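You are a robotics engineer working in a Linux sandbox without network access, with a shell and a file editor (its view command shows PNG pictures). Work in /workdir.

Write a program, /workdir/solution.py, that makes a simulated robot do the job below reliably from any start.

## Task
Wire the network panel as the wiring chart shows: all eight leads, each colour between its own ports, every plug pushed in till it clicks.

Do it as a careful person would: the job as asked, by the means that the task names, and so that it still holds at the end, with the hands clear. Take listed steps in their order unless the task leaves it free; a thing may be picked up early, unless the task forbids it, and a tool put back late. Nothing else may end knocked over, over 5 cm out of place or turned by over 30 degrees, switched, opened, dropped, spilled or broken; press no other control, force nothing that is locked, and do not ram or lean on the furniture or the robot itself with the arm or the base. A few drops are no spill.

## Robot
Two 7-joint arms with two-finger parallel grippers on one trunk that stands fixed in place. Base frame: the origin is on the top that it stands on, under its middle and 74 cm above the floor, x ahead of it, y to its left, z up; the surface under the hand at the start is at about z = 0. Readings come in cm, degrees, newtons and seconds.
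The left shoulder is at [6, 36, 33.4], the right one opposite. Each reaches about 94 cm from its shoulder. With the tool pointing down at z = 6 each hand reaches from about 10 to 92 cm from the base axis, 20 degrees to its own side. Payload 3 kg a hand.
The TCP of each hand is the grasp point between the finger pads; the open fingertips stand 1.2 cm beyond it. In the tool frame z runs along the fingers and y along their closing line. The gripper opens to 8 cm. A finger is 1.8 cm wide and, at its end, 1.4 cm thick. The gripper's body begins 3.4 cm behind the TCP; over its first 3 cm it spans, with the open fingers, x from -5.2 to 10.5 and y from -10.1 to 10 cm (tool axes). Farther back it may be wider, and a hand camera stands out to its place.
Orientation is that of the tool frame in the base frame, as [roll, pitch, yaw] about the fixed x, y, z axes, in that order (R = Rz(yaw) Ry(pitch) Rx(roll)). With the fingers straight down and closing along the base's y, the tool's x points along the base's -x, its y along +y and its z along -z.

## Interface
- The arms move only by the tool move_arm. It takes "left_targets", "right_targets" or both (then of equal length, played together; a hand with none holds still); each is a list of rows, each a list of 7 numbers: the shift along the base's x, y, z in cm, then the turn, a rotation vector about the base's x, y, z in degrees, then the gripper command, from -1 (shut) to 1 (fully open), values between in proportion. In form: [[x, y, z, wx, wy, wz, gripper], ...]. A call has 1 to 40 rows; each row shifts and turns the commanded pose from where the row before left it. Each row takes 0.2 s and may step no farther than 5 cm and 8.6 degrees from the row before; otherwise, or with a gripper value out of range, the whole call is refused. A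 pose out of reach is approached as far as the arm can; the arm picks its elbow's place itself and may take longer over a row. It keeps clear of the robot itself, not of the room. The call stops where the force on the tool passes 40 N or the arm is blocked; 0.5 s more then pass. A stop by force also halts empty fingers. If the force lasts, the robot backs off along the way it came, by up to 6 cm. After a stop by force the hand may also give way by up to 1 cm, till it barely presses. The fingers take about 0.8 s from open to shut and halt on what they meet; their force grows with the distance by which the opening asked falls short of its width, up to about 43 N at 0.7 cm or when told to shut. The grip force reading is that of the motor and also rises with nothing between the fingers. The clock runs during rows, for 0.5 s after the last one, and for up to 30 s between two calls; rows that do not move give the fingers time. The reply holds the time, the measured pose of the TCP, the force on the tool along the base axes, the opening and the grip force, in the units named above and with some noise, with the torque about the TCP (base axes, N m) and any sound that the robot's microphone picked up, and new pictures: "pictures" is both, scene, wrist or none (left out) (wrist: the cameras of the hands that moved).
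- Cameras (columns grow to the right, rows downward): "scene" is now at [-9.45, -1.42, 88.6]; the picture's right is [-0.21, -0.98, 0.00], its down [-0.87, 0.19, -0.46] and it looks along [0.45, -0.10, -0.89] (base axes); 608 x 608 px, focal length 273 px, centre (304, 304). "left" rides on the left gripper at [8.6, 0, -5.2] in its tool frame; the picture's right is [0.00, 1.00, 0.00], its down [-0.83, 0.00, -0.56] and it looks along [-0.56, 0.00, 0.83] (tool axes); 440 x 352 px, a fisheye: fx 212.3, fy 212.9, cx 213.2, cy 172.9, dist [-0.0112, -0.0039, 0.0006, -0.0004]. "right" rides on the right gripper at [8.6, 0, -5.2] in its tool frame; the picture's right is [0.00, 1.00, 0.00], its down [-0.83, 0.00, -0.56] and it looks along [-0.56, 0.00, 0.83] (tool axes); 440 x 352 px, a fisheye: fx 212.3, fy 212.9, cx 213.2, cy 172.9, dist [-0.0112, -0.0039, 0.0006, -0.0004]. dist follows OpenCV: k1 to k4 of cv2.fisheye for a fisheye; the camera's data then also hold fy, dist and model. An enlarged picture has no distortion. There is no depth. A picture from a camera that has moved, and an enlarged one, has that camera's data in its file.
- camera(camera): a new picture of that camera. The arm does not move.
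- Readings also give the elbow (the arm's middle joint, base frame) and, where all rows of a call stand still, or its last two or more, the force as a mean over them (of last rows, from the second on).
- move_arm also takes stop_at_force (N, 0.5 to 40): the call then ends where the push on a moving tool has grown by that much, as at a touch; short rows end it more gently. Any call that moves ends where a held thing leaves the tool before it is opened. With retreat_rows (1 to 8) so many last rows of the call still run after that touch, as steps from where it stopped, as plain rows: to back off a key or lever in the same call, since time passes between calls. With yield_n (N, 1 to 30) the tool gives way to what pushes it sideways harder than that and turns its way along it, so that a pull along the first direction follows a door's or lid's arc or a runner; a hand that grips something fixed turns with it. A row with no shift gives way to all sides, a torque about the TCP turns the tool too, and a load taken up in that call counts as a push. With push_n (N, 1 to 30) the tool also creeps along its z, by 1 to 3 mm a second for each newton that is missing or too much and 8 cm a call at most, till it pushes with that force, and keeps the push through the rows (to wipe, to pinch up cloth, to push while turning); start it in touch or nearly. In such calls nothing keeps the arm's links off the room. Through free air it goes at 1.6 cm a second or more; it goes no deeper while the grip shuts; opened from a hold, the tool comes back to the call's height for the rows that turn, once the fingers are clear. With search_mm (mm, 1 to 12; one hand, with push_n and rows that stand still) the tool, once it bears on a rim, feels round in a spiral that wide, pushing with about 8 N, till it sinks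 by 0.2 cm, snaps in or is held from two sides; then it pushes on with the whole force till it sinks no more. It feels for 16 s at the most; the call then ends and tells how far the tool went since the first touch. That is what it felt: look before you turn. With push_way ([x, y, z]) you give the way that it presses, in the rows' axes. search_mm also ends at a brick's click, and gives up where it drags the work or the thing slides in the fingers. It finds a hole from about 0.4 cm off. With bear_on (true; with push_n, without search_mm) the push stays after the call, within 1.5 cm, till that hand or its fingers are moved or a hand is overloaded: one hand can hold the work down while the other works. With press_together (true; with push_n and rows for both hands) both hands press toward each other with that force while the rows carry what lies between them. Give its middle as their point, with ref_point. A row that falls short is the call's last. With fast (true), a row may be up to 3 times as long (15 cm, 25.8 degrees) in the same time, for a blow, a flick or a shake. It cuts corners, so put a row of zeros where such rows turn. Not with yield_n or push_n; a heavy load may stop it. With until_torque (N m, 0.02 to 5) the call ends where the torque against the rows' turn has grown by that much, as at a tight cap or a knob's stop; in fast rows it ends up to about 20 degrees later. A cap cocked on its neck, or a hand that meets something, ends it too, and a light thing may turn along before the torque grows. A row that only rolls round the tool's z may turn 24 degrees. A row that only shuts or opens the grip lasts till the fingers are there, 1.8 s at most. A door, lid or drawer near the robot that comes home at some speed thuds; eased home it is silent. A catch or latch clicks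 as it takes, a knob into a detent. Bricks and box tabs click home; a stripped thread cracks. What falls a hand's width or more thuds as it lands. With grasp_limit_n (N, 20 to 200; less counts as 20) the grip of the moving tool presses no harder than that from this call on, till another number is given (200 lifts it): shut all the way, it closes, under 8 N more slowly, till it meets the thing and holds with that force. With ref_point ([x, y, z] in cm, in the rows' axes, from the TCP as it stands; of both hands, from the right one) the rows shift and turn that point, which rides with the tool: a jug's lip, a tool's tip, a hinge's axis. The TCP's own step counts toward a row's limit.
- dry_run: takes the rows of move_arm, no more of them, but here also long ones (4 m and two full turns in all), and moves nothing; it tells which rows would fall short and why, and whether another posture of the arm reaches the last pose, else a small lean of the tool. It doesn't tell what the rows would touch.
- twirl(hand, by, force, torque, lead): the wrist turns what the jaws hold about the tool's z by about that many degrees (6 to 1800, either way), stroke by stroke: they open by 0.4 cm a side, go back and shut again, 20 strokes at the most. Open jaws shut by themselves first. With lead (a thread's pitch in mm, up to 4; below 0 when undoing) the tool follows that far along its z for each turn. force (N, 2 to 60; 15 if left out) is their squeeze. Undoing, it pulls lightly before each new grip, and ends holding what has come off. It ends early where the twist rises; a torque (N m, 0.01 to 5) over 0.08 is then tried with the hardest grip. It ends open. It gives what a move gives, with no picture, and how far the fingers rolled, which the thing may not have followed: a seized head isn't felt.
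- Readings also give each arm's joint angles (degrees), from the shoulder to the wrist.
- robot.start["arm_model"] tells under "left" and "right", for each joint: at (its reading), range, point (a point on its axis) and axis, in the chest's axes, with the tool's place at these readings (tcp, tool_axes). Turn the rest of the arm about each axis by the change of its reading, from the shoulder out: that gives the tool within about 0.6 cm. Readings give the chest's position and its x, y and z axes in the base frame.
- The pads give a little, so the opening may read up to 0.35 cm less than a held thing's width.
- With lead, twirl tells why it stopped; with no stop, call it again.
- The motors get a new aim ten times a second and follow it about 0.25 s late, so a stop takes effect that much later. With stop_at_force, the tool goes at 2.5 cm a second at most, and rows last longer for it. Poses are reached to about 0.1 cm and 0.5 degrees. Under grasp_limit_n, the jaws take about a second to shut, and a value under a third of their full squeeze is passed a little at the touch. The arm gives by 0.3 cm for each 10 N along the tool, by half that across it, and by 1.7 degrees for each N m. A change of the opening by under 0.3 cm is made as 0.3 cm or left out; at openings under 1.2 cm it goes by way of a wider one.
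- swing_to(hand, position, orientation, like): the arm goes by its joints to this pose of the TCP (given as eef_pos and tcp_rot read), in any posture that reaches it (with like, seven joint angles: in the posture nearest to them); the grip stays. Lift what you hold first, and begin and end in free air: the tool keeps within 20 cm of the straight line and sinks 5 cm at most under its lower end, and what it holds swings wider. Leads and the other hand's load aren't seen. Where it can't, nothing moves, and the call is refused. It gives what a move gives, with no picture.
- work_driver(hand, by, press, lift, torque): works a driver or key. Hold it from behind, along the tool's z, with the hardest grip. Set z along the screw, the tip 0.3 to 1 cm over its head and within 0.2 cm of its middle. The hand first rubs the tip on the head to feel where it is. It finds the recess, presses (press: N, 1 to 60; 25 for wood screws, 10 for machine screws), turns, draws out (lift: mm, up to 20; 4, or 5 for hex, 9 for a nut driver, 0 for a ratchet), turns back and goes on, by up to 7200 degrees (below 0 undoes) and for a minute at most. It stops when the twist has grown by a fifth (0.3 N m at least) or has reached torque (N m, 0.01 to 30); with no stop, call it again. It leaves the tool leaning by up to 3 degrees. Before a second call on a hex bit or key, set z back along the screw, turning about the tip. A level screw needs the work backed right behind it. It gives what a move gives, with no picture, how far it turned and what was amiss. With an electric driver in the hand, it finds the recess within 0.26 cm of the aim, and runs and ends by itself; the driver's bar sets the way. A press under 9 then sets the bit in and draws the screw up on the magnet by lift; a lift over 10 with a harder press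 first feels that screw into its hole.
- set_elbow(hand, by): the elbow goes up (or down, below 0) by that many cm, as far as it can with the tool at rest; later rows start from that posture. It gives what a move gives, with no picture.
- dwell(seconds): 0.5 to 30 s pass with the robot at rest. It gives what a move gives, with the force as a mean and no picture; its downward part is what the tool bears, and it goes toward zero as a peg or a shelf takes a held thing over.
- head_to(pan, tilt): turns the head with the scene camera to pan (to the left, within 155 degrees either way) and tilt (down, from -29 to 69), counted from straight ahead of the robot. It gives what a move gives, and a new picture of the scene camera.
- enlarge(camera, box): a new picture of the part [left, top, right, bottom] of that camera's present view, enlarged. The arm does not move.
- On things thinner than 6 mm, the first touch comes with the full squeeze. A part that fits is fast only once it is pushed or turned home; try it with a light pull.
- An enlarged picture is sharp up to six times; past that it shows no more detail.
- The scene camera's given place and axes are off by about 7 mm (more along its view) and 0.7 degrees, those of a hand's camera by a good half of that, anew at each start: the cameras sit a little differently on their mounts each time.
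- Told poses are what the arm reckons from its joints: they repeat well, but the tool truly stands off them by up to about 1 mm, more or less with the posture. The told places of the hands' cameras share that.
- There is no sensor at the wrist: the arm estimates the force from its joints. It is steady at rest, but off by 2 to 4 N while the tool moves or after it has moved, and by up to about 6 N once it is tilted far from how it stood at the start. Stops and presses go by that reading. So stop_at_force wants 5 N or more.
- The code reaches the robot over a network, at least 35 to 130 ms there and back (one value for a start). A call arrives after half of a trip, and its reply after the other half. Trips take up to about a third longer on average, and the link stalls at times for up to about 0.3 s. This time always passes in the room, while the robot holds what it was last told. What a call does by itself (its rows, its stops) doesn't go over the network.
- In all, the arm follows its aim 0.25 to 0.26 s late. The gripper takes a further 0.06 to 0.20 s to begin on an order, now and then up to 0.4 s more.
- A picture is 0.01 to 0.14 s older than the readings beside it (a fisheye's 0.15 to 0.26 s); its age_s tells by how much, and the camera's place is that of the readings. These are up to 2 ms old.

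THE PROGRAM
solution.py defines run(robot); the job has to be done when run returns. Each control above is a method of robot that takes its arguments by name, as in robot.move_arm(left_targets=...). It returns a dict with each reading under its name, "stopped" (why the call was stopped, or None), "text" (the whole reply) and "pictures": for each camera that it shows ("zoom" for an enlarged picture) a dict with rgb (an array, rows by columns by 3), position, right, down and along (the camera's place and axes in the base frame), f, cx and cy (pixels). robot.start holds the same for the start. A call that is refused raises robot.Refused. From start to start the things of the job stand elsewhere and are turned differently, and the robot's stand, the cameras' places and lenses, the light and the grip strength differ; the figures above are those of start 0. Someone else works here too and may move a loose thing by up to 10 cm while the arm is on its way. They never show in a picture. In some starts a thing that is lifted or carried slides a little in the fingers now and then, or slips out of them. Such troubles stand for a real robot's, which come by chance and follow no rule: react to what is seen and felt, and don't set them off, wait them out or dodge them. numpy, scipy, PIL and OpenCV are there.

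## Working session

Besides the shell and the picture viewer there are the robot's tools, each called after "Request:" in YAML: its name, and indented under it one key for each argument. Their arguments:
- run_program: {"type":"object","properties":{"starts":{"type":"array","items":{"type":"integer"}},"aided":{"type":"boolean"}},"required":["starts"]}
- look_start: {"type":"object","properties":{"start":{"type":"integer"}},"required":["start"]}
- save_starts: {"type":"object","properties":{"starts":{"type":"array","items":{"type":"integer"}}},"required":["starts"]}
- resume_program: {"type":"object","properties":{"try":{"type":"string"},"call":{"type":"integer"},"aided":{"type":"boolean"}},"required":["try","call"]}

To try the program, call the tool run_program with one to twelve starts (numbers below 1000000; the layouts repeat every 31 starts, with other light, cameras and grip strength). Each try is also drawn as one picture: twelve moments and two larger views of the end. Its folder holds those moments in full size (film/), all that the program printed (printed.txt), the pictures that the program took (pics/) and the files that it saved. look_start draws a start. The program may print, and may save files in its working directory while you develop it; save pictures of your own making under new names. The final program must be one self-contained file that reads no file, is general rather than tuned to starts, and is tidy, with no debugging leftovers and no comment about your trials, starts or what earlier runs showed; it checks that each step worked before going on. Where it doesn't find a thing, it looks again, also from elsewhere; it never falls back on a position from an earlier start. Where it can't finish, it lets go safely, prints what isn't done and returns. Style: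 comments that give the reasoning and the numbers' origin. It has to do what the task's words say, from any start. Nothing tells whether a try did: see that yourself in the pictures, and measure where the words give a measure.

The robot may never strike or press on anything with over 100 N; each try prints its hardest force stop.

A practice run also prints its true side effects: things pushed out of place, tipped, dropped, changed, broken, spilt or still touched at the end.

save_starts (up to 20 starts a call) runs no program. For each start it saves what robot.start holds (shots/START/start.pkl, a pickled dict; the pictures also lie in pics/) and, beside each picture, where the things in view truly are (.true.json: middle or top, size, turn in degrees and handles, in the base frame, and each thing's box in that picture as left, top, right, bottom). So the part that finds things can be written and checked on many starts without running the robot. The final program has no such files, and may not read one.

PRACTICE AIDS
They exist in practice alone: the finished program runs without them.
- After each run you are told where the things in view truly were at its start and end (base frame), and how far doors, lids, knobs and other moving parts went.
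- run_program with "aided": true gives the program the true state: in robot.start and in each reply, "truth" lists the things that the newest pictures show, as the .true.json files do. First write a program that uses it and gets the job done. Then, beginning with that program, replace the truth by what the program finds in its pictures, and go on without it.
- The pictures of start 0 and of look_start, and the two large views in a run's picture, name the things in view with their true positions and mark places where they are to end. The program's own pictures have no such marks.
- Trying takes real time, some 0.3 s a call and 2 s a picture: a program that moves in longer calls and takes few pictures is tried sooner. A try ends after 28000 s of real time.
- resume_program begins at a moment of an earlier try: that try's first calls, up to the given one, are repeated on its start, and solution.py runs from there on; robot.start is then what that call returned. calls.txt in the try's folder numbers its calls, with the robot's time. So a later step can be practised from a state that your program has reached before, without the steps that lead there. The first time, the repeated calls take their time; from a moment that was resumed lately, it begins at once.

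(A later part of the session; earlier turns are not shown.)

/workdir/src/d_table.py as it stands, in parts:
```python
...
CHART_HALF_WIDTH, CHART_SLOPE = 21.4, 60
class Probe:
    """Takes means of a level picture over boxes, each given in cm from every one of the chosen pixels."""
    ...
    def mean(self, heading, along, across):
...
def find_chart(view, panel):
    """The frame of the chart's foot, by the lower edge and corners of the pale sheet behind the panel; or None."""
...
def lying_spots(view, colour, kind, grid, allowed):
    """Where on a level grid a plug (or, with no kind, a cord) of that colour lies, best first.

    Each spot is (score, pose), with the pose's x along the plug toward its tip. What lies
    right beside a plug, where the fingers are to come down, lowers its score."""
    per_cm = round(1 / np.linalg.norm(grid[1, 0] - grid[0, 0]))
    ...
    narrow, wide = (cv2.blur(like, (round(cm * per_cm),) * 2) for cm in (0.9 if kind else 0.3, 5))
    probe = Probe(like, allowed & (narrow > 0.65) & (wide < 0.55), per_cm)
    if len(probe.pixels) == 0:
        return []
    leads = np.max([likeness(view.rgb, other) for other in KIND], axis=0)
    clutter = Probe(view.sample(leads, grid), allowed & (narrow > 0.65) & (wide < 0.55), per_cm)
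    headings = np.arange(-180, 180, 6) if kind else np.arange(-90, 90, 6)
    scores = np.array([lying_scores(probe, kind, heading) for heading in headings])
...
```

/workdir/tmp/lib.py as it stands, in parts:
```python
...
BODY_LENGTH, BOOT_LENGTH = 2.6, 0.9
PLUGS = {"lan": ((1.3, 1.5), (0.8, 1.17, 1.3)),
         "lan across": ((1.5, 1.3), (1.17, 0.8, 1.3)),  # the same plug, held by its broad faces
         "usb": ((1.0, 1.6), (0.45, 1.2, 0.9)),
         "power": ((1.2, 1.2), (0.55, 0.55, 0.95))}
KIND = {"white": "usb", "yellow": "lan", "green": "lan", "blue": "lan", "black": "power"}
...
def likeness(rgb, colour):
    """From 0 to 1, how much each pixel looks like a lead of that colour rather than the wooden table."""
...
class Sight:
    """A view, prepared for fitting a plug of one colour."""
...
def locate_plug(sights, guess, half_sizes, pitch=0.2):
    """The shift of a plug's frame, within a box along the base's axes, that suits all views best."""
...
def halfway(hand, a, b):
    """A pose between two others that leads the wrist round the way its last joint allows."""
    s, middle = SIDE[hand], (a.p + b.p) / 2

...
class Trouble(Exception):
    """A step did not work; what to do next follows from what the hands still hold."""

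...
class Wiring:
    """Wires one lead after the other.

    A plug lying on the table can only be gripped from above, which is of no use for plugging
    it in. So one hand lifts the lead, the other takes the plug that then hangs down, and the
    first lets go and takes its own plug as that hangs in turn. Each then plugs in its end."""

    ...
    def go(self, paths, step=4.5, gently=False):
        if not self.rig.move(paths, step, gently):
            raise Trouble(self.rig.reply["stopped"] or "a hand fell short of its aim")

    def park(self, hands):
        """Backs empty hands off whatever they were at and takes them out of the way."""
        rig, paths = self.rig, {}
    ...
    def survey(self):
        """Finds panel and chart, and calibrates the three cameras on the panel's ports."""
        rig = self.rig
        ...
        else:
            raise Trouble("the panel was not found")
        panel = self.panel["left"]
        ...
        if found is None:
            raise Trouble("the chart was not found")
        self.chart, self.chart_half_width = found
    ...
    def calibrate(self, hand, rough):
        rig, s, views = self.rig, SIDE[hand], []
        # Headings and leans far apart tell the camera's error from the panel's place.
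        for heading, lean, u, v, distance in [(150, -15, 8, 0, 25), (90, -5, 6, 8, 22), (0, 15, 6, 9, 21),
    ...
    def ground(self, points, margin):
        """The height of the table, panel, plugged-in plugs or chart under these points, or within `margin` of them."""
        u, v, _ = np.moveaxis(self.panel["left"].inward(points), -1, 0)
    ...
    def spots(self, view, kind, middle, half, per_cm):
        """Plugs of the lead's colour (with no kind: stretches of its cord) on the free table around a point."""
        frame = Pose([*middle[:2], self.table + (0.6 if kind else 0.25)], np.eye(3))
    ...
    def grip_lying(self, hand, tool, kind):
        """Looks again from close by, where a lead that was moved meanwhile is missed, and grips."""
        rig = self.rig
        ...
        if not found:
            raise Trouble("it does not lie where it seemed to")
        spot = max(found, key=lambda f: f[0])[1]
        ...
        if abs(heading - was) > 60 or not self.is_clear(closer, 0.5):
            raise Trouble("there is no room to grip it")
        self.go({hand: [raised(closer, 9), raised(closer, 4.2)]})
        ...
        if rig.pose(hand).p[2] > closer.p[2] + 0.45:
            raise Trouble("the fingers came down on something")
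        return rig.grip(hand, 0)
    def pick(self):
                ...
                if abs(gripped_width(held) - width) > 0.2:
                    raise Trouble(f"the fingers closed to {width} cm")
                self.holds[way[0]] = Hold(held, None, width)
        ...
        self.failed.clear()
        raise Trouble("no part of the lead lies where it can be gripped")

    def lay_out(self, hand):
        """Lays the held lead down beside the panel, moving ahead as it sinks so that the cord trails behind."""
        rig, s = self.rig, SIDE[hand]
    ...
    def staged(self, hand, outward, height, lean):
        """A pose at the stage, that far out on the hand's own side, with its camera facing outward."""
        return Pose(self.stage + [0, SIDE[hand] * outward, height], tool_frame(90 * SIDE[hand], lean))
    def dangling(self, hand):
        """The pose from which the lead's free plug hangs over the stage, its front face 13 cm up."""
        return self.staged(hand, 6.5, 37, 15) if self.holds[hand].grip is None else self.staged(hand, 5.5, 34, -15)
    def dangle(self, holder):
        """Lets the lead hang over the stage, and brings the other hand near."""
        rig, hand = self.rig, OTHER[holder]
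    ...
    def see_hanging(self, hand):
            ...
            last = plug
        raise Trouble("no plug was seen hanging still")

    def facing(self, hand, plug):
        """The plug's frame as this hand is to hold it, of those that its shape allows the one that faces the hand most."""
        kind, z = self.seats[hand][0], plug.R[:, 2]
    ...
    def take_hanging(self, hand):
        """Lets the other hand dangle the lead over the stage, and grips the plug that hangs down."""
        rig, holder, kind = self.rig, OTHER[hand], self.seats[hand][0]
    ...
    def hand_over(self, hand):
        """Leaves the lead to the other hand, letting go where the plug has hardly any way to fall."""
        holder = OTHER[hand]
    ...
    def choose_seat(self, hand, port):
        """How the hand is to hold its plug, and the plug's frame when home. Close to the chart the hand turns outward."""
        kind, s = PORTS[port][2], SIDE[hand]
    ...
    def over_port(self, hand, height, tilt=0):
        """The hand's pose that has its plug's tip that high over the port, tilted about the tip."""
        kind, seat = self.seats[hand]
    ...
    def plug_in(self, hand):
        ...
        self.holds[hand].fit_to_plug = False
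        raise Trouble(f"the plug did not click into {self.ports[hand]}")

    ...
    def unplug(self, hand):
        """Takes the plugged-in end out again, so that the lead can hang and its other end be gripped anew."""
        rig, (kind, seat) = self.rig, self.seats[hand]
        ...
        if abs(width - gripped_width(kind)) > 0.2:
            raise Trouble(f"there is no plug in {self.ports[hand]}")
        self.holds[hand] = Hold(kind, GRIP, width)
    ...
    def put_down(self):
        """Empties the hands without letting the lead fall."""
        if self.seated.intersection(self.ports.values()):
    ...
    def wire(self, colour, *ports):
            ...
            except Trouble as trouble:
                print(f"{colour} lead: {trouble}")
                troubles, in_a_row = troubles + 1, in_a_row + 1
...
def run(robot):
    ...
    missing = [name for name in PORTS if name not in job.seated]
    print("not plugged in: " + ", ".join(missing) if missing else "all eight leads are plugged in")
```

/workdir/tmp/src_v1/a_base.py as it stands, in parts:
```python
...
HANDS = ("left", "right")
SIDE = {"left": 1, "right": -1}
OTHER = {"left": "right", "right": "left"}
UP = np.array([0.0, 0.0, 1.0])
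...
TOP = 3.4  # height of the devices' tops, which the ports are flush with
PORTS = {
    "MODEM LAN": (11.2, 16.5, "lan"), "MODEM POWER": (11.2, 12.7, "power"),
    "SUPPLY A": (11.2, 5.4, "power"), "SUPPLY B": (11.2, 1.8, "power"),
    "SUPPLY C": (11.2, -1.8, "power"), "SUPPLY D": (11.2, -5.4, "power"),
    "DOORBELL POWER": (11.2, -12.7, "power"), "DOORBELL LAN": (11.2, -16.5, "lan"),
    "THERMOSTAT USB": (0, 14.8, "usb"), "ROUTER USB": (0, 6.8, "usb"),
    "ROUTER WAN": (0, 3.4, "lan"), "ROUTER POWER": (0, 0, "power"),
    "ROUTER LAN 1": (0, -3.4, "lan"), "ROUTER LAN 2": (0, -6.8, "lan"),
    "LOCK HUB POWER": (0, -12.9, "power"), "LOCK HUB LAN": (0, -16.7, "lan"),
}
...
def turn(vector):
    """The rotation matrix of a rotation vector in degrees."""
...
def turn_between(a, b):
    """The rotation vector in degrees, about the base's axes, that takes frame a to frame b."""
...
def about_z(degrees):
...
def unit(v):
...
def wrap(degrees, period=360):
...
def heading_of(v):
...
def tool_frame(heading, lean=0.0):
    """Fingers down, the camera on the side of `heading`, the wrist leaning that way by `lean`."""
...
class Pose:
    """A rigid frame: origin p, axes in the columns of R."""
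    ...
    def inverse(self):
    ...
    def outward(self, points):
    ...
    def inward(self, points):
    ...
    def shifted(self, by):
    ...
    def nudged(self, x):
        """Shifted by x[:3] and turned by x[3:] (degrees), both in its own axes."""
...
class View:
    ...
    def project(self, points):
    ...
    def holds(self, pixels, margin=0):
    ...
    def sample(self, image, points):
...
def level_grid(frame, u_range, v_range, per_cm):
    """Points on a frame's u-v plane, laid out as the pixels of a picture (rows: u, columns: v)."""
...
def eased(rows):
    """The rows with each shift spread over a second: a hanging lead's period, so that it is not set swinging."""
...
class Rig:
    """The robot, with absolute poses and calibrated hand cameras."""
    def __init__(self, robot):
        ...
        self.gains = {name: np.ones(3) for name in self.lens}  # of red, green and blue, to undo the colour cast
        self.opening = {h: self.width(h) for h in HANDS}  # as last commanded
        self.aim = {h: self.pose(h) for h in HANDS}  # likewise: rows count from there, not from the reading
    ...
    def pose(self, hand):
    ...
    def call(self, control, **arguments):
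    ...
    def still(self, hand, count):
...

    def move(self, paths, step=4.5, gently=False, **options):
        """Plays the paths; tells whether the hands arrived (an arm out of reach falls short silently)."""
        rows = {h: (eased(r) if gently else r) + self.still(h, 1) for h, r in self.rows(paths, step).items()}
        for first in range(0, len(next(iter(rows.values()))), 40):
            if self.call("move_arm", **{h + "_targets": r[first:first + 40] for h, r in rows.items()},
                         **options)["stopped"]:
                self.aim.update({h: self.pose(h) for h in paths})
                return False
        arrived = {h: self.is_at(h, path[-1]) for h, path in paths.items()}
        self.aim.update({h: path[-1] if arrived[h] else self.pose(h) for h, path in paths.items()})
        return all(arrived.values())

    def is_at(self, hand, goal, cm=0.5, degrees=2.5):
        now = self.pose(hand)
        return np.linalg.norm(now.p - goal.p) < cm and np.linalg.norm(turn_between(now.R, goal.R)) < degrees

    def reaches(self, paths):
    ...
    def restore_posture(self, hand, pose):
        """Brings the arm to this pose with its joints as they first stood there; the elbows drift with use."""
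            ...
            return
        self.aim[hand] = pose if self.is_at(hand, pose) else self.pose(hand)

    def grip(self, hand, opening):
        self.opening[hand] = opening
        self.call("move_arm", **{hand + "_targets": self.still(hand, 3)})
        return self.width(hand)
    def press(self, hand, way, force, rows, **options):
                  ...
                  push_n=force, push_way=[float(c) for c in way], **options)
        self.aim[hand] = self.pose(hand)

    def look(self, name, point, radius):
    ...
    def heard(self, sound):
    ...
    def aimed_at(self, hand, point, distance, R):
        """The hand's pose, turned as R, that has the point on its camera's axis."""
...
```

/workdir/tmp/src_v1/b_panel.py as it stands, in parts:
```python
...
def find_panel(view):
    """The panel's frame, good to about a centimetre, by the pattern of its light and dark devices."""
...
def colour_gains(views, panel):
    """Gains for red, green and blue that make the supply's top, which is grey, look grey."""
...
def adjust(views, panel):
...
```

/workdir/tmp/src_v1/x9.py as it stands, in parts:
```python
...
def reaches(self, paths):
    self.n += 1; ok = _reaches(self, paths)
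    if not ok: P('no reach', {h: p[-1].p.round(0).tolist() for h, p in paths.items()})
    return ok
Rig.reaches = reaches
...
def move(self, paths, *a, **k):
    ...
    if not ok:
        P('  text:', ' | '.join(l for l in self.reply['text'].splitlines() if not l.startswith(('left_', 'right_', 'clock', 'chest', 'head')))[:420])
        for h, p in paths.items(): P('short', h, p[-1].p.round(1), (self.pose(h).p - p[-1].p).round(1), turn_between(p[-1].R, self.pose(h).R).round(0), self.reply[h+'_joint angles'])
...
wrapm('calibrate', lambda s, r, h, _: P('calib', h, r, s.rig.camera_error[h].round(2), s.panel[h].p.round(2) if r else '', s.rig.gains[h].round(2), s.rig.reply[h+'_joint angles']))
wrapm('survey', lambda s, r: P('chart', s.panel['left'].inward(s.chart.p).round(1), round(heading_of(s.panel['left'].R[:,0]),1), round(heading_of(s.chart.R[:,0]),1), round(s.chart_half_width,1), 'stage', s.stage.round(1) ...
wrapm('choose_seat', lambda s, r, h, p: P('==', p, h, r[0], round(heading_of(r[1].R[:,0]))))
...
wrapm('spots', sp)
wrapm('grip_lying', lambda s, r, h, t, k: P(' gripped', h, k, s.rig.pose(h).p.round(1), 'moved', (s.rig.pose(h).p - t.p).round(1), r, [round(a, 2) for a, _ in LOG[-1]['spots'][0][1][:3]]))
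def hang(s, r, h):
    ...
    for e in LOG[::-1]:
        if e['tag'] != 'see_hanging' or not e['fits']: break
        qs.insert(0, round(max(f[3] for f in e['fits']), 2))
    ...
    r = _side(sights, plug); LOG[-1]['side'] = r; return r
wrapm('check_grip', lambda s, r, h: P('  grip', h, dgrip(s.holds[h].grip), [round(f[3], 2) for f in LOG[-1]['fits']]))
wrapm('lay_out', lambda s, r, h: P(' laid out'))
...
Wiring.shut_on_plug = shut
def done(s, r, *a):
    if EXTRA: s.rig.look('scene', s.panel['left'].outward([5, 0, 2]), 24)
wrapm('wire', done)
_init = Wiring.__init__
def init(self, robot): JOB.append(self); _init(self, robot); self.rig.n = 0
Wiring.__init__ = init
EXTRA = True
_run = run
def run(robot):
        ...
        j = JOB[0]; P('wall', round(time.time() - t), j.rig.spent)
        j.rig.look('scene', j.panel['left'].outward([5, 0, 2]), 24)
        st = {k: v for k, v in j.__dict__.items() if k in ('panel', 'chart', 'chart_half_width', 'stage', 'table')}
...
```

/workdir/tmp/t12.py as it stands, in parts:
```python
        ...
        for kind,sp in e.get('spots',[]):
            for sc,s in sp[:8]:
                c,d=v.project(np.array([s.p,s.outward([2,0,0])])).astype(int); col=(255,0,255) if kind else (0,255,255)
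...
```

```bash
cd /workdir && python - <<'E'
p='/workdir/src/a_base.py'; s=open(p).read()
s=s.replace("self.opening = {h: self.width(h) for h in HANDS}  # as last commanded","self.opening = {h: 8 for h in HANDS}  # as last commanded")
old=s[s.index("    def move(self, paths"):s.index("    def is_at(")]
new='''    def move(self, paths, step=4.5, gently=False, **options):
        """Plays the paths; tells whether the hands arrived."""
        rows = {h: (eased(r) if gently else r) + self.still(h, 1) for h, r in self.rows(paths, step).items()}
        for first in range(0, len(next(iter(rows.values()))), 40):
            reply = self.call("move_arm", **{h + "_targets": r[first:first + 40] for h, r in rows.items()}, **options)
            if reply["stopped"] or "out of reach" in reply["text"]:
                self.aim.update({h: self.pose(h) for h in paths})
                return False
        for hand, (*_, goal) in paths.items():
            # A press or a stop leaves the commanded pose up to 1 cm off the measured one, which shows
            # in the next move's miss. A small miss is mostly friction, and is only partly believed.
            now, share = self.pose(hand), 0.3 if self.is_at(hand, goal, 0.25, 1.2) else 1
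            self.aim[hand] = Pose(goal.p + share * (now.p - goal.p), turn(share * turn_between(goal.R, now.R)) @ goal.R)
        return all(self.is_at(h, path[-1], 1.6, 6) for h, path in paths.items())

'''
s=s.replace(old,new).replace("def is_at(self, hand, goal, cm=0.5, degrees=2.5):","def is_at(self, hand, goal, cm=1.2, degrees=4):")
s=s.replace("        self.aim[hand] = pose if self.is_at(hand, pose) else self.pose(hand)\n","        self.aim[hand] = self.pose(hand)\n")
s=s.replace("        self.opening[hand] = opening\n","        self.opening[hand] = min(opening, 8)\n")
open(p,'w').write(s)

p='/workdir/src/b_panel.py'; s=open(p).read()
s+='''

def looks_empty(view, bare, panel, name):
    """Whether a port looks as in the view of the bare panel. It then matches to 1.0, or 0.65 with a cord across; filled, to 0.25 at most."""
    def patch(view, half):
        grey = cv2.GaussianBlur(cv2.cvtColor(view.rgb, cv2.COLOR_RGB2GRAY), (0, 0), 0.8)
        return view.sample(grey, level_grid(port_frame(panel, name), (-half, half), (-half, half), 12))
    return cv2.matchTemplate(patch(view, 0.9), patch(bare, 0.7), cv2.TM_CCOEFF_NORMED).max() > 0.5
'''
open(p,'w').write(s)

p='/workdir/src/d_table.py'; s=open(p).read()
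s=s.replace('''    probe = Probe(like, allowed & (narrow > 0.65) & (wide < 0.55), per_cm)
    if len(probe.pixels) == 0:
        return []
    leads = np.max([likeness(view.rgb, other) for other in KIND], axis=0)
    clutter = Probe(view.sample(leads, grid), allowed & (narrow > 0.65) & (wide < 0.55), per_cm)
''','''    chosen = allowed & (narrow > 0.65) & (wide < 0.55)
    if not chosen.any():
        return []
    probe = Probe(like, chosen, per_cm)
    clutter = Probe(view.sample(np.max([likeness(view.rgb, other) for other in KIND], axis=0), grid), chosen, per_cm)
''')
s=s.replace('''    Each spot is (score, pose), with the pose's x along the plug toward its tip. What lies
    right beside a plug, where the fingers are to come down, lowers its score."""''','''    Each spot is (score, crowding, pose): the second tells how much of the room for the fingers
    on either side is taken by leads, and the pose has its x along the plug toward the tip."""''')
open(p,'w').write(s)
E
cat > src/e_job.py <<'E'


# ---------------------------------------------------------------- the hand's shape, and how it holds a plug

# The chart, in the order of work. At a front port the hand's camera comes down on
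# the rear port behind it, so each front port is filled before the one behind.
CHART = [("white", "THERMOSTAT USB", "ROUTER USB"), ("green", "ROUTER LAN 2", "LOCK HUB LAN"),
         ("yellow", "MODEM LAN", "ROUTER WAN"), ("blue", "ROUTER LAN 1", "DOORBELL LAN"),
         ("black", "SUPPLY B", "ROUTER POWER"), ("black", "SUPPLY C", "LOCK HUB POWER"),
         ("black", "SUPPLY A", "MODEM POWER"), ("black", "SUPPLY D", "DOORBELL POWER")]

# Points on the hand behind its fingers, in the tool frame: the body's edges, the camera, the block opposite.
HAND_POINTS = np.array(
    [(sign * x, y, z) for x, z in ((1.3, -3.4), (2, -4.5), (2.9, -10.5)) for sign in (1, -1) for y in range(-10, 11)]
    + [(x, y, z) for x, z in ((9.15, -4.85), (7.3, -6.1), (10.8, -6.8), (-5.2, -4.4)) for y in (-1.2, 0, 1.2)])

# A plug's frame in the tool frame. At 33 degrees to the fingers the cord misses the palm and the
# camera stays 1 cm above the panel; 2.05 cm behind the front face the fingertips stay 0.5 cm above it.
GRIP_ANGLE = 33
GRIP = Pose(np.zeros(3), turn([0, GRIP_ANGLE, 0])) @ Pose([-0.25, 0, 2.05], np.eye(3))
PARK = {h: Pose([46, 52 * SIDE[h], 32], tool_frame(90 * SIDE[h])) for h in HANDS}  # out of the scene camera's way
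TRAVEL = 30  # above this height the fingers clear the chart, whose top is at 26.5
OVER_CORDS = 10  # a tip that high over the panel clears the arches of the leads that are plugged in
MOST_TROUBLES, MOST_ROUNDS = 8, 3  # for each lead


def backed(pose, distance):
    return pose.shifted(-distance * pose.R[:, 2])


def raised(pose, height):
    return pose.shifted(max(height - pose.p[2], 0) * UP)


def camera_side(pose):
    """The level direction in which a hand's camera stands out."""
    return unit(np.cross(UP, pose.R[:, 1]))


def leaning(pose, lean):
    return Pose(pose.p, tool_frame(heading_of(camera_side(pose)), lean))


def halfway(hand, a, b):
    """A pose between two others that leads the wrist round the way its last joint allows."""
    s, middle = SIDE[hand], (a.p + b.p) / 2

    def bearing(point):  # from the shoulder
        return heading_of(point - [6, 36 * s, 0])
    # That joint turns the camera outward from the arm's bearing by 135 degrees, give or take 164.
    twists = [wrap(s * (heading_of(camera_side(pose)) - bearing(pose.p)) - 135) + 135 for pose in (a, b)]
    return Pose(middle, tool_frame(bearing(middle) + s * np.mean(twists)))


def gripped_width(kind):
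    return PLUGS[kind][0][1] - 0.08  # the pads give a little


def is_cord(width):
    return 0.15 < width < 0.65


class Trouble(Exception):
    """A step did not work; what to do next follows from what the hands still hold."""


class Hold:
    """What a hand holds: a plug of some kind, or with none the cord."""

    def __init__(self, kind, width, grip=None, level=GRIP_ANGLE - 90):
        self.kind, self.width = kind, width
        self.grip = grip  # the plug's frame in the tool frame; None for one that was picked off the table
        self.level = level  # the hand's lean at which the plug lies level
        self.fit_to_plug = grip is not None


# ---------------------------------------------------------------- the job

class Wiring:
    """Wires one lead after the other.

    A plug lying on the table can only be gripped from above, which is of no use for plugging
    it in. So one hand lifts the lead, the other takes the plug that then hangs down, and the
    first lets go and takes its own plug as that hangs in turn. Each then plugs in its end."""

    def __init__(self, robot):
        self.rig = Rig(robot)
        self.panel = {}  # the panel's frame as each hand measures it
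        self.holds, self.seated = {}, set()

    def go(self, paths, step=4.5, gently=False):
        if not self.rig.move(paths, step, gently):
            raise Trouble(self.rig.reply["stopped"] or "a hand fell short of its aim")

    def park(self, hands):
        """Backs empty hands off whatever they were at and takes them out of the way."""
        rig, paths = self.rig, {}
        for hand in hands:
            if not rig.is_at(hand, PARK[hand]):
                clear = backed(rig.pose(hand), 9 if rig.pose(hand).p[2] < TRAVEL else 0)
                above = raised(clear, TRAVEL)
                paths[hand] = [clear, above, halfway(hand, above, PARK[hand]), PARK[hand]]
        if paths and not rig.move(paths):
            for hand in paths:  # a swing has to begin in free air
                rig.move({hand: [raised(rig.pose(hand), TRAVEL)]})
        for hand in hands:
            rig.restore_posture(hand, PARK[hand])

    # ------------------------------------------------------------ getting to know the place

    def survey(self):
        """Finds panel and chart, and calibrates the three cameras on the panel's ports."""
        rig = self.rig
        self.park(HANDS)
        for _ in range(3):
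            scene = rig.look("scene", [35, 0, 0], 55)
            rough = find_panel(scene)
            if rough is None:
                continue
            close = rig.look("scene", rough.outward([5, 0, 0]), 25)
            _, seen, agreeing = adjust([close], rough)
            if agreeing >= 8 and all(self.calibrate(hand, seen) for hand in HANDS):
                break
        else:
            raise Trouble("the panel was not found")
        panel = self.panel["left"]
        rig.gains["scene"] = rig.gains["scene"] * colour_gains([close], seen)
        error = close.told.inverse() @ panel @ seen.inverse() @ close.camera
        rig.camera_error["scene"] = np.append(error.p, turn_between(np.eye(3), error.R))
        self.table, self.bare_panel = panel.p[2] - TOP, self.look_at_panel()
        self.chart = find_chart(rig.look("scene", panel.outward([22, 0, -TOP]), 38), panel)
        if self.chart is None:
            raise Trouble("the chart was not found")
        # Leads change hands left of the panel, where one that falls lands on the table. The
        # right arm reaches up to y = 29 there, and the hands' bodies stand out 10 cm toward the chart.
        self.stage = np.array([min(44, self.chart.outward([-3, CHART_HALF_WIDTH, 0])[0]), min(panel.p[1] + 30, 29), 0])

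    def calibrate(self, hand, rough):
        rig, s, views = self.rig, SIDE[hand], []
        # Headings and leans far apart tell the camera's error from the panel's place.
        for heading, lean, u, v, distance in [(150, -15, 8, 0, 25), (90, -5, 6, 8, 22), (0, 15, 6, 9, 21),
                                              (0, -22, 6, 0, 26), (0, 15, 6, -9, 21)]:
            point = rough.outward([u, s * v, 0])
            rig.move({hand: [rig.aimed_at(hand, point, distance, rough.R @ tool_frame(s * heading, lean))]})
            views.append(rig.look(hand, point, 13))
        self.park([hand])
        error, panel, agreeing = adjust(views, rough)
        if agreeing < 25:  # the five views show about 55
            return False
        rig.camera_error[hand], self.panel[hand] = error, panel
        rig.gains[hand] = rig.gains[hand] * colour_gains(views, panel)
        return True

    def look_at_panel(self):
        return self.rig.look("scene", self.panel["left"].outward([5, 0, 0]), 23)

    def inspect(self):
        """Checks that no plug has been pulled out again."""
        self.park(HANDS)
        view = self.look_at_panel()
        for name in sorted(self.seated):
            if looks_empty(view, self.bare_panel, self.panel["left"], name):
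                print(f"the plug has come out of {name}")
                self.seated.remove(name)

    def ground(self, points, margin):
        """The height of the table, panel, plugged-in plugs or chart under these points, or within `margin` of them."""
        u, v, _ = np.moveaxis(self.panel["left"].inward(points), -1, 0)
        height = np.where((abs(u - 4.5) < 10 + margin) & (abs(v) < 19 + margin), TOP, 0)
        for name in self.seated:
            near = np.hypot(u - PORTS[name][0], v - PORTS[name][1]) < 0.75 + margin
            height = np.where(near, TOP + BODY_LENGTH + BOOT_LENGTH, height)
        behind, across, _ = np.moveaxis(self.chart.inward(points), -1, 0)
        sheet = (behind + margin) * np.tan(np.radians(CHART_SLOPE))
        return np.maximum(height, np.where(abs(across) < CHART_HALF_WIDTH + margin, sheet, 0))

    def is_clear(self, tool, margin):
        points = tool.outward(HAND_POINTS)
        return (points[:, 2] > self.ground(points, margin) + 0.3).all()

    # ------------------------------------------------------------ picking a lead off the table

    def spots(self, view, kind, middle, half, per_cm):
        """Plugs of the lead's colour (with no kind: stretches of its cord) on the free table around a point."""
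        frame = Pose([*middle[:2], self.table + (0.6 if kind else 0.25)], np.eye(3))
        grid = level_grid(frame, (-half - 3, half + 3), (-half - 3, half + 3), per_cm)
        # A place counts where neither it nor the line of sight to it meets the panel or the chart.
        toward = (view.camera.p - grid) / (view.camera.p[2] - grid[..., 2:])
        free = np.all([self.ground(grid + height * toward, 0.5) <= height for height in (0, 2.5, 6, 12, 24)], axis=0)
        inner = abs(grid - frame.p).max(2) < half
        return lying_spots(view, self.colour, kind, grid, free & inner & view.holds(view.project(grid), 25))

    def from_above(self, spot, kind, lean):
        """The hand's pose that grips at a spot. Beside a plug the fingertips stay over any cord that lies there."""
        a = np.radians(abs(lean))
        gap = 0.45 if kind and not lean else 0.2
        return Pose([*spot.p[:2], self.table + gap + 1.2 * np.cos(a) + 0.9 * np.sin(a)], tool_frame(heading_of(spot.R[:, 0]), lean))

    def approach(self, hand, tool):
        above = raised(leaning(tool, 0), TRAVEL)
        return [halfway(hand, self.rig.aim[hand], above), above, raised(tool, 10)]

    def way_to(self, spot, kind):
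        """A hand that can grip at this spot, and its lean there; or None."""
        if any(np.linalg.norm(spot.p[:2] - place) < 1.5 for place in self.failed):
            return None
        for hand in sorted(HANDS, key=lambda h: -SIDE[h] * (spot.p[1] - self.panel[h].p[1])):
            for lean in (0, -25, 25):  # upright, the hand reaches neither near its shoulder nor near the chart
                tool = self.from_above(spot, kind, lean)
                if self.is_clear(tool, 1.0) and self.rig.reaches({hand: self.approach(hand, tool) + [tool]}):
                    return hand, lean
        return None

    def grip_lying(self, spot, kind, hand, lean):
        """Looks again from close by, where a lead that was moved meanwhile is missed, and grips."""
        rig = self.rig
        self.failed.append(spot.p[:2])  # until it has worked
        rig.opening[hand] = gripped_width(kind) + 1.2 if kind else 1.8
        self.go({hand: self.approach(hand, self.from_above(spot, kind, lean))})
        view, period = rig.look(hand, spot.p, 7), 360 if kind else 180

        def turned(other):
            return wrap(heading_of(other.R[:, 0]) - heading_of(spot.R[:, 0]), period)
        found = [(score - 0.05 * np.linalg.norm(other.p - spot.p), other)
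                 for score, _, other in self.spots(view, kind, spot.p, 3.5, 10) if score > 0.5 and abs(turned(other)) < 50]
        if not found:
            raise Trouble("it does not lie where it seemed to")
        closer = max(found, key=lambda f: f[0])[1]
        tool = self.from_above(Pose(closer.p, about_z(turned(closer)) @ spot.R), kind, lean)
        if not self.is_clear(tool, 0.5):
            raise Trouble("there is no room to grip it")
        self.go({hand: [raised(tool, 9), raised(tool, 4.2)]})
        rig.move({hand: [tool]}, step=1.5, stop_at_force=10)
        if rig.pose(hand).p[2] > tool.p[2] + (0.45 if kind else 0.2):
            raise Trouble("the fingers came down on something")
        width = rig.grip(hand, 0)
        held = kind and min((k for k in PLUGS if k.startswith(kind)), key=lambda k: abs(gripped_width(k) - width))
        if not (abs(gripped_width(held) - width) < 0.2 if kind else is_cord(width)):
            raise Trouble(f"the fingers closed to {width} cm")
        self.holds[hand] = Hold(held, width, level=lean)
        self.failed.clear()

    def pick(self):
        """Grips a plug of the lead or, where none can be gripped, its cord."""
        rig, kind, panel = self.rig, KIND[self.colour], self.panel["left"]
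        self.park(HANDS)
        middles = [np.array([40, panel.p[1] + 35 * side, 0]) for side in (1, -1)]
        views = [(rig.look("scene", middle, 29), middle) for middle in middles]
        plugs = [found for view, middle in views for found in self.spots(view, kind, middle, 30, 6)]
        least = max([0.5] + [0.7 * score for score, _, _ in plugs])
        # By preference a plug with room beside it, and the far one, from which the lead peels off toward the robot.
        plugs = [spot for score, _, spot in sorted(plugs, key=lambda f: 0.6 * f[1] - f[0] - 0.008 * f[2].p[0]) if score >= least]
        for spot in plugs:
            way = self.way_to(spot, kind)
            if way:
                return self.grip_lying(spot, kind, *way)

        def merit(found):  # a clear stretch close to a plug is surest to belong to the loose lead
            return found[0] - found[1] - 0.03 * min([15] + [abs(np.linalg.norm(found[2].p - plug.p) - 7) for plug in plugs])
        cords = [found for view, middle in views for found in self.spots(view, None, middle, 30, 6)]
        for _, _, spot in sorted(cords, key=merit, reverse=True)[:12]:
            for either_way in (spot, spot.nudged([0, 0, 0, 0, 0, 180])):
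                way = self.way_to(either_way, None)
                if way:
                    return self.grip_lying(either_way, None, *way)
        self.failed.clear()
        raise Trouble("no part of the lead lies where it can be gripped")

    def lift(self, hand):
        """Lifts the lead till it hangs free, and returns the pose reached."""
        now, hold = self.rig.pose(hand), self.holds[hand]
        path = [raised(now, 8), raised(now, 8), raised(now, 42)]
        if hold.grip is None and now.p[2] < 8:
            # With the plug's tip turned up, a lead that lies across this one slides off it.
            # Drawn back as it rises, it peels off the table instead of dragging over the others.
            back = -camera_side(now) * (hold.kind is not None)
            tipped = leaning(now, max(hold.level - 35, -35))
            paths = [[raised(now, 5), raised(pose, 13).shifted(2 * back), raised(pose, 30).shifted(6 * back),
                      raised(leaning(now, 0), 42).shifted(8 * back)] for pose in (tipped, now)]
            path = next((p for p in paths if self.rig.reaches({hand: p})), path)
        self.go({hand: path}, gently=True)
        return path[-1]

    def lay_out(self, hand):
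        """Lays the held lead down beside the panel, moving ahead as it sinks so that the cord trails behind."""
        rig, s = self.rig, SIDE[hand]
        R = tool_frame(10 * s, max(self.holds[hand].level, -45))
        places = [Pose([x, self.panel[hand].p[1] + s * v, self.table + 3.2], R) for x in (54, 47) for v in (38, 33, 43, 28)]
        places = [place for place in places if abs(place.p[1]) < 52 and self.is_clear(place, 2)] or places[-1:]
        self.layings += 1
        end = places[self.layings % len(places)]
        start = Pose([36, end.p[1], TRAVEL], tool_frame(10 * s))
        lifted = self.lift(hand)
        self.go({hand: [halfway(hand, lifted, raised(start, 42)), raised(start, 36), start]}, gently=True)
        self.go({hand: [end]}, step=2.5)
        del self.holds[hand]
        rig.grip(hand, 3)

    # ------------------------------------------------------------ changing hands

    def staged(self, hand, outward, height, lean):
        """A pose at the stage, that far out on the hand's own side, with its camera facing outward."""
        return Pose(self.stage + [0, SIDE[hand] * outward, height], tool_frame(90 * SIDE[hand], lean))

    def dangling(self, hand):
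        """The pose from which the lead's free plug hangs over the stage, its front face 13 cm up."""
        hold = self.holds[hand]
        return self.staged(hand, 6.5, 37, 15 + hold.level) if hold.grip is None else self.staged(hand, 5.5, 34, -15)

    def dangle(self, holder):
        """Lets the lead hang over the stage, and brings the other hand near."""
        rig, hand = self.rig, OTHER[holder]
        now, goal, ready = rig.pose(holder), self.dangling(holder), self.staged(hand, 16, 30, 5)
        rig.opening[hand] = 8
        if np.linalg.norm(now.p - goal.p) > 15:
            lifted = self.lift(holder)
            self.go({holder: [halfway(holder, lifted, raised(goal, 42)), goal],
                     hand: [halfway(hand, rig.aim[hand], ready), ready]}, gently=True)
        elif not rig.is_at(holder, goal):
            self.go({holder: [now, goal], hand: [halfway(hand, rig.aim[hand], ready), ready]}, gently=True)
        elif np.linalg.norm(rig.pose(hand).p - ready.p) > 15:
            self.go({hand: [halfway(hand, rig.aim[hand], ready), ready]})

    def watch(self, hand, expected):
        """The frame of the plug that hangs about as expected, and the views that show it; or None."""
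        rig, s, kind = self.rig, SIDE[hand], KIND[self.colour]
        middle = expected.outward([0, 0, -2])
        stations = [rig.aimed_at(hand, middle, distance, tool_frame(90 * s + swing, lean))
                    for swing, lean, distance in ((18, 5, 27), (-18, 15, 24))]  # any closer, the hand meets the cord
        sights, last = [], None
        for look in range(6):  # two views agree only once the plug has stopped swinging
            self.go({hand: [stations[look % 2]]})
            sights = sights[-1:] + [Sight(rig.look(hand, middle, 7.5), self.colour, kind)]
            if look == 0:
                continue
            located, score = locate_plug(sights, expected, (5, 5, 4))
            if score < 0.4 and look > 1:
                break
            fits = [fit_plug(sights, located.nudged([0, 0, 0, 0, 0, twist]), [1, 1, 1, 15, 15, 30])
                    for twist in ((0,) if kind == "power" else (0, -30, 30, -60, 60, 90))]
            plug, quality = max(fits, key=lambda fit: fit[1])
            # A plug at rest fits to 0.6 or more, a swinging one to about 0.35; against a poor background it fits less.
            steady = last is not None and np.linalg.norm(plug.p - last.p) < 0.25
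            if score > 0.4 and quality > (0.3 if steady else 0.58):
                return plug, sights
            last = plug
        return None

    def see_hanging(self, hand):
        """As `watch`. A kinked cord takes its plug elsewhere, and then the holder's camera helps to seek it."""
        expected = Pose(self.stage + 13 * UP, tool_frame(90 * SIDE[hand]))
        found = self.watch(hand, expected)
        if found is None:
            expected = expected.shifted(3 * UP)
            sights = [Sight(self.rig.look(h, expected.p, 15), self.colour, KIND[self.colour]) for h in HANDS]
            located = [locate_plug(sights, expected.nudged([0, 0, 0, a, b, 0]), (11, 11, 8), 0.4)
                       for a in (0, 30, -30) for b in (0, 30, -30)]
            best, score = max(located, key=lambda place: place[1])
            found = self.watch(hand, best) if score > 0.35 else None
        if found is None:
            raise Trouble("no plug was seen hanging still")
        return found

    def facing(self, hand, plug):
        """The plug's frame as this hand is to hold it, of those that its shape allows the one that faces the hand most."""
        kind, z = self.seats[hand][0], plug.R[:, 2]
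        y = unit(np.cross(z, [0, SIDE[hand], 0]))
        if kind != "power":  # a round plug has no twist; a flat one is the same after half a turn
            across = plug.R[:, 0 if kind == "lan across" else 1]
            y = across if across @ y > 0 else -across
        return Pose(plug.p, np.column_stack([np.cross(y, z), y, z]))

    def take_hanging(self, hand):
        """Lets the other hand dangle the lead over the stage, and grips the plug that hangs down."""
        rig, holder, kind = self.rig, OTHER[hand], self.seats[hand][0]
        self.dangle(holder)
        seen, sights = self.see_hanging(hand)
        plug = self.facing(hand, seen)
        side = cord_side(sights, plug)
        # Where the plug's faces are turned too far, the holder turns the lead about the plug, by preference
        # toward the front. The hands would meet at that if they did not lean away from each other.
        twist = wrap(heading_of(plug.R[:, 0]) - 90 * SIDE[hand], 180)
        by = 0 if abs(twist) < 25 else wrap(20 * SIDE[holder] - twist, 180) - 20 * SIDE[holder]
        turns = [Pose(plug.p, about_z(a)) @ Pose(-plug.p, np.eye(3)) for a in np.linspace(0, by, 8)]
        circle = [t @ rig.aim[holder] for t in turns]
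        plug = self.facing(hand, turns[-1] @ seen)
        if abs(by) > 45:
            side = 1 if plug.inward(circle[-1].p)[1] > 0 else -1
        # The block behind the fingers would push the cord, and with it the plug, ahead of it. Rolled by
        # 16 degrees and coming in 2.2 cm to one side, it passes beside the cord; the pads then right the plug,
        # which gives way to them by a millimetre or two.
        pivot = Pose([0, 0, -1.75], np.eye(3))
        tool = plug @ pivot.nudged([-0.1, 0, 0.15, -16 * side, 0, 0]) @ pivot.inverse() @ GRIP.inverse()
        aside = tool.shifted(-2.2 * side * plug.R[:, 1])
        self.go({hand: [aside.shifted(6 * plug.R[:, 0])]})
        if by:
            self.go({holder: circle + circle[-1:] * 6}, step=1, gently=True)
        self.go({hand: [aside, tool, tool]}, step=1.7)
        width = self.shut_on_plug(hand)
        if abs(width - gripped_width(kind)) > 0.12:
            rig.grip(hand, 8)
            self.go({hand: [aside, aside.shifted(6 * plug.R[:, 0]), self.staged(hand, 16, 22, 25)]}, step=3)
            raise Trouble(f"the fingers closed to {width} cm")
        self.holds[hand] = Hold(kind, width, GRIP)
        self.go({hand: [tool.shifted(2 * UP), self.staged(hand, 7, 26, 20)],
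                 holder: [circle[0].shifted([0, SIDE[holder], -2]), self.staged(holder, 7, 26, 20)]})
        self.check_grip(hand)

    def shut_on_plug(self, hand):
        return self.rig.grip(hand, 0)

    def check_grip(self, hand, least=0.62):
        """Measures how the plug sits in the fingers, where it may have slid; returns how well it was seen."""
        hold, tool = self.holds[hand], self.rig.pose(hand)
        view = self.rig.look(hand, (tool @ GRIP).outward([0, 0, -1.1]), 3.4)
        plug, quality = fit_held(view, hold.kind, tool @ GRIP)  # about 0.8; under 0.6 where the plug has swivelled
        hold.grip = tool.inverse() @ plug
        off_axis, _, behind = hold.grip.inward([0, 0, 0])
        # The fingertips, 1.5 cm below the TCP, must stay over the panel till the plug is home.
        # Held by its very end or edge, a plug swivels in the fingers under the push.
        if quality < least or not 1.6 < -behind < 2.85 or not -0.4 < off_axis < (0.75 if hold.kind == "power" else 0.95):
            hold.fit_to_plug = False
            raise Trouble("the plug sits badly in the fingers")
        return quality

    def hand_over(self, hand):
        """Leaves the lead to the other hand, letting go where the plug has hardly any way to fall."""
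        holder = OTHER[hand]
        self.go({hand: [raised(self.rig.pose(hand), 24), self.staged(hand, 7, 26, 20), self.staged(hand, 5, 18, 15)],
                 holder: [raised(self.rig.pose(holder), 24), self.staged(holder, 7, 26, 20), self.dangling(holder)]})
        del self.holds[hand]
        self.rig.grip(hand, 8)
        self.go({hand: [self.staged(hand, 13, 22, 15)]})

    # ------------------------------------------------------------ plugging in

    def choose_seat(self, hand, port):
        """How the hand is to hold its plug, and the plug's frame when home. Close to the chart the hand turns outward."""
        kind, s = PORTS[port][2], SIDE[hand]
        ways = {"usb": [(kind, 0)], "lan": [(kind, 0), ("lan across", 90 * s)], "power": [(kind, 0), (kind, 55 * s)]}
        seats = [(k, port_frame(self.panel[hand], port) @ Pose(np.zeros(3), tool_frame(heading)))
                 for k, heading in ways[kind][:2 if PORTS[port][0] else 1]]
        return next((seat for seat in seats if self.is_clear(seat[1] @ GRIP.inverse(), 1.0)), seats[-1])

    def over_port(self, hand, height, tilt=0):
        """The hand's pose that has its plug's tip that high over the port, tilted about the tip."""
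        kind, seat = self.seats[hand]
        tip = Pose([0, 0, PLUGS[kind][1][2]], np.eye(3))
        return seat.nudged([0, 0, -height, 0, tilt, 0]) @ tip.inverse() @ self.holds[hand].grip.inverse()

    def depth(self, hand):
        return self.over_port(hand, 0).p[2] - self.rig.pose(hand).p[2]

    def escorted(self, hand, path, before):
        """Both hands' paths, as one goes to its port and the other, with the lead's other end, waits 15 cm off.

        `before` gives the waiting hand's earlier poses from its last. The cord's 26 cm allow it to stay over the arches."""
        other, panel, port = OTHER[hand], self.panel[hand], self.seats[hand][1].p
        for u, v, heading in ((0, 15, 90), (6, 14.5, 90), (0, 16, 45), (6, 15, 45)):
            wait = Pose(port + panel.R @ [u, v * SIDE[other], OVER_CORDS + 3], panel.R @ tool_frame(heading * SIDE[other], 20))
            paths = {hand: path, other: before(wait) + [wait]}
            if self.rig.reaches(paths):
                break
        return paths

    def carry_to_port(self, hand):
        hover = self.over_port(hand, 4)
        high = Pose(hover.p + 13 * UP, tool_frame(90 * SIDE[hand], 20))
        self.go(self.escorted(hand, [high, self.over_port(hand, OVER_CORDS + 1), hover],
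                              lambda wait: [wait.shifted(7 * UP), wait.shifted(2 * UP)]))

    def plug_in(self, hand):
        rig, length, quality = self.rig, PLUGS[self.holds[hand].kind][1][2], 0
        # A plug jams when it leans by over 2 degrees, and its lean in the fingers is what the camera sees least well.
        for tilt in (0, 3, -3, 6, -6):
            quality = self.check_grip(hand, max(quality - 0.12, 0.62))
            self.go({hand: [self.over_port(hand, 1.2, tilt), self.over_port(hand, 0.25, tilt)]}, step=1.5)
            rig.sounds.clear()
            rig.press(hand, -UP, 20, 8, yield_n=3)  # yielding, the tip follows the port's chamfer
            if not rig.heard("snap") and self.depth(hand) < 0.4:
                rig.press(hand, -UP, 20, 4, search_mm=4)
            if not rig.heard("snap") and self.depth(hand) > 0.2:
                rig.press(hand, -UP, 28, 8, yield_n=3)
            if rig.heard("snap") and self.depth(hand) > length - 0.5:
                self.seated.add(self.ports[hand])
                return self.let_go(hand)
            self.go({hand: [rig.pose(hand).shifted(2 * UP), self.over_port(hand, 4)]}, step=1.2)
        self.holds[hand].fit_to_plug = False
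        raise Trouble(f"the plug did not click into {self.ports[hand]}")

    def let_go(self, hand):
        self.rig.grip(hand, self.holds.pop(hand).width + 0.7)  # the next plug may stand 3.4 cm away
        self.park([hand])

    def unplug(self, hand):
        """Takes the plugged-in end out again, so that the lead can hang and its other end be gripped anew."""
        rig, other, (kind, seat) = self.rig, OTHER[hand], self.seats[hand]
        tool = seat @ GRIP.inverse()
        self.park([h for h in HANDS if h not in self.holds])
        rig.opening[hand] = gripped_width(kind) + 0.9
        above = raised(backed(tool, 9), TRAVEL)
        path = [PARK[hand], halfway(hand, PARK[hand], above), above, backed(tool, 9), backed(tool, 3)]
        up = raised(rig.pose(other), TOP + OVER_CORDS + 3)
        self.go(self.escorted(hand, path, lambda wait: [up, wait, wait, wait]) if other in self.holds else {hand: path})
        self.go({hand: [tool]}, step=1)
        width = rig.grip(hand, 0)
        self.seated.discard(self.ports[hand])
        if abs(width - gripped_width(kind)) > 0.2:
            raise Trouble(f"there is no plug in {self.ports[hand]}")
        self.holds[hand] = Hold(kind, width, GRIP)
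        self.go({hand: [tool.shifted(3 * UP)]}, step=0.7)

    # ------------------------------------------------------------ one lead, and all

    def next_step(self):
        to_plug = [hand for hand in HANDS if self.ports[hand] not in self.seated]
        unfit = [hand for hand, hold in self.holds.items() if not hold.fit_to_plug]
        if len(to_plug) == 1:
            hand = to_plug[0]
            if hand in self.holds and hand not in unfit:
                high = self.over_port(hand, OVER_CORDS)
                self.go({hand: [raised(self.rig.pose(hand), high.p[2]), high, self.over_port(hand, 4)]}, step=3)
                self.plug_in(hand)
            else:
                self.unplug(OTHER[hand])
        elif len(self.holds) == 2 and unfit:
            self.hand_over(min(unfit, key=lambda h: self.holds[h].kind is not None))
        elif len(self.holds) == 2:
            # Front ports come first, and of two in a row the outer: there the arm has least room to wait.
            hand = min(HANDS, key=lambda h: (PORTS[self.ports[h]][0], -abs(PORTS[self.ports[h]][1])))
            self.carry_to_port(hand)
            self.plug_in(hand)
        elif self.holds:
            (holder, hold), = self.holds.items()
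            self.take_hanging(OTHER[holder]) if hold.kind else self.lay_out(holder)
        else:
            self.pick()

    def recover(self):
        """After trouble: notes what has slipped out of the fingers, and clears away the hands that hold nothing."""
        rig = self.rig
        rig.call("dwell", seconds=0.8)  # for the fingers to shut
        for hand, hold in list(self.holds.items()):
            if is_cord(rig.width(hand)):
                self.holds[hand] = Hold(None, rig.width(hand), level=0)
            elif abs(rig.width(hand) - hold.width) > 0.35:
                del self.holds[hand]
        empty = [hand for hand in HANDS if hand not in self.holds]
        for hand in empty:
            if rig.opening[hand] == 0:
                rig.grip(hand, rig.width(hand) + 1.3)
        self.park(empty)

    def put_down(self):
        """Empties the hands without letting the lead fall."""
        if self.seated.intersection(self.ports.values()):
            for hand in list(self.holds):
                self.let_go(hand)
        if len(self.holds) == 2:
            self.hand_over(min(HANDS, key=lambda h: self.holds[h].fit_to_plug))
        for hand in list(self.holds):
            self.park([OTHER[hand]])
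            self.lay_out(hand)

    def wire(self, colour, *ports):
        """Plugs in both ends of a lead, or gives up; the hands end empty."""
        self.colour, self.failed, self.layings = colour, [], 0
        self.ports = dict(zip(HANDS, sorted(ports, key=lambda name: -PORTS[name][1])))
        self.seats = {hand: self.choose_seat(hand, self.ports[hand]) for hand in HANDS}
        troubles = in_a_row = 0
        while troubles < MOST_TROUBLES + 2 and (self.holds or troubles < MOST_TROUBLES and not self.seated.issuperset(ports)):
            try:
                if self.holds and (in_a_row >= 3 or troubles >= MOST_TROUBLES):  # better begun afresh
                    self.put_down()
                else:
                    self.next_step()
                in_a_row = 0
            except Trouble as trouble:
                print(f"{colour} lead: {trouble}")
                troubles, in_a_row = troubles + 1, in_a_row + 1
                self.recover()
        for hand in list(self.holds):
            self.let_go(hand)

    def wire_all(self):
        rounds = dict.fromkeys(CHART, 0)
        while True:
            left = [lead for lead in CHART if not self.seated.issuperset(lead[1:]) and rounds[lead] < MOST_ROUNDS]
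            if not left:
                return
            rounds[left[0]] += 1
            self.wire(*left[0])
            self.inspect()


def run(robot):
    job = Wiring(robot)
    try:
        job.survey()
        job.wire_all()
    except Trouble as trouble:
        print(trouble)
    missing = [name for name in PORTS if name not in job.seated]
    print("not plugged in: " + ", ".join(missing) if missing else "all eight leads are plugged in")
E
python - <<'E'
p='/workdir/src/x9.py'; s=open(p).read()
s=s.replace(", round(s.chart_half_width,1)","")
s=s.replace("""wrapm('grip_lying', lambda s, r, h, t, k: P(' gripped', h, k, s.rig.pose(h).p.round(1), 'moved', (s.rig.pose(h).p - t.p).round(1), r, [round(a, 2) for a, _ in LOG[-1]['spots'][0][1][:3]]))""",
"""wrapm('grip_lying', lambda s, r, t, k, h, l: P(' gripped', h, k, 'lean', l, s.rig.pose(h).p.round(1), 'moved', (s.rig.pose(h).p - t.p)[:2].round(1), s.rig.width(h), [(round(a, 2), round(b, 2)) for a, b, _ in LOG[-1]['spots'][0][1][:2]]))""")
s=s.replace("if e['tag'] != 'see_hanging' or not e['fits']: break","if e['tag'] != 'watch' or not e['fits']: break")
s=s.replace("""wrapm('check_grip', lambda s, r, h: P('  grip', h, dgrip(s.holds[h].grip), [round(f[3], 2) for f in LOG[-1]['fits']]))""",
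"""_held = fit_held
def fit_held(view, kind, guess):
    r = _held(view, kind, guess); LOG[-1]['fits'].append((kind, guess, *r))
    P('  grip', LOG[-1]['name'], (LOG[-1]['tool'].inverse() @ r[0]).inward([0,0,0]).round(2), round(r[1], 2)); return r""")
s=s.replace("""def done(s, r, *a):
    if EXTRA: s.rig.look('scene', s.panel['left'].outward([5, 0, 2]), 24)
wrapm('wire', done)
""","""_recover = Wiring.recover
def recover(self):
    self.rig.look('scene', [35, 5, 5], 45); _recover(self); P(' holds', {h: (x.kind, x.fit_to_plug) for h, x in self.holds.items()})
Wiring.recover = recover
def save():
    j = JOB[0]; st = {k: v for k, v in j.__dict__.items() if k in ('panel', 'chart', 'stage', 'table')}
    st.update(camera_error=j.rig.camera_error, gains=j.rig.gains, posture=j.rig.posture)
    pickle.dump(flat(dict(log=LOG, state=st)), open('log.pkl', 'wb'))
""")
s=s[:s.index("        j.rig.look('scene', j.panel['left'].outward([5, 0, 2]), 24)")]+"        save()\n"
s=s.replace("EXTRA = True","EXTRA = False").replace("P('  text:', ' | '.join(l for l in self.reply['text'].splitlines() if not l.startswith(('left_', 'right_', 'clock', 'chest', 'head')))[:420])","P('  text:', ' | '.join(l for l in self.reply['text'].splitlines() if not l.startswith(('left_', 'right_', 'clock', 'chest', 'head', 'stop', 'heard')) and 'allow' not in l)[:250])")
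s=s.replace("""    if not ok: P('no reach', {h: p[-1].p.round(0).tolist() for h, p in paths.items()})
""","""    if not ok and sys._getframe(1).f_code.co_name != 'way_to': P('no reach', sys._getframe(1).f_code.co_name, {h: p[-1].p.round(0).tolist() for h, p in paths.items()})
""")
open(p,'w').write(s)
p='/workdir/tmp/t12.py'; s=open(p).read()
s=s.replace("for sc,s in sp[:8]:","for sc,_,s in sp[:8]:"); open(p,'w').write(s)
E
./mk
```

```text
(no output)
```

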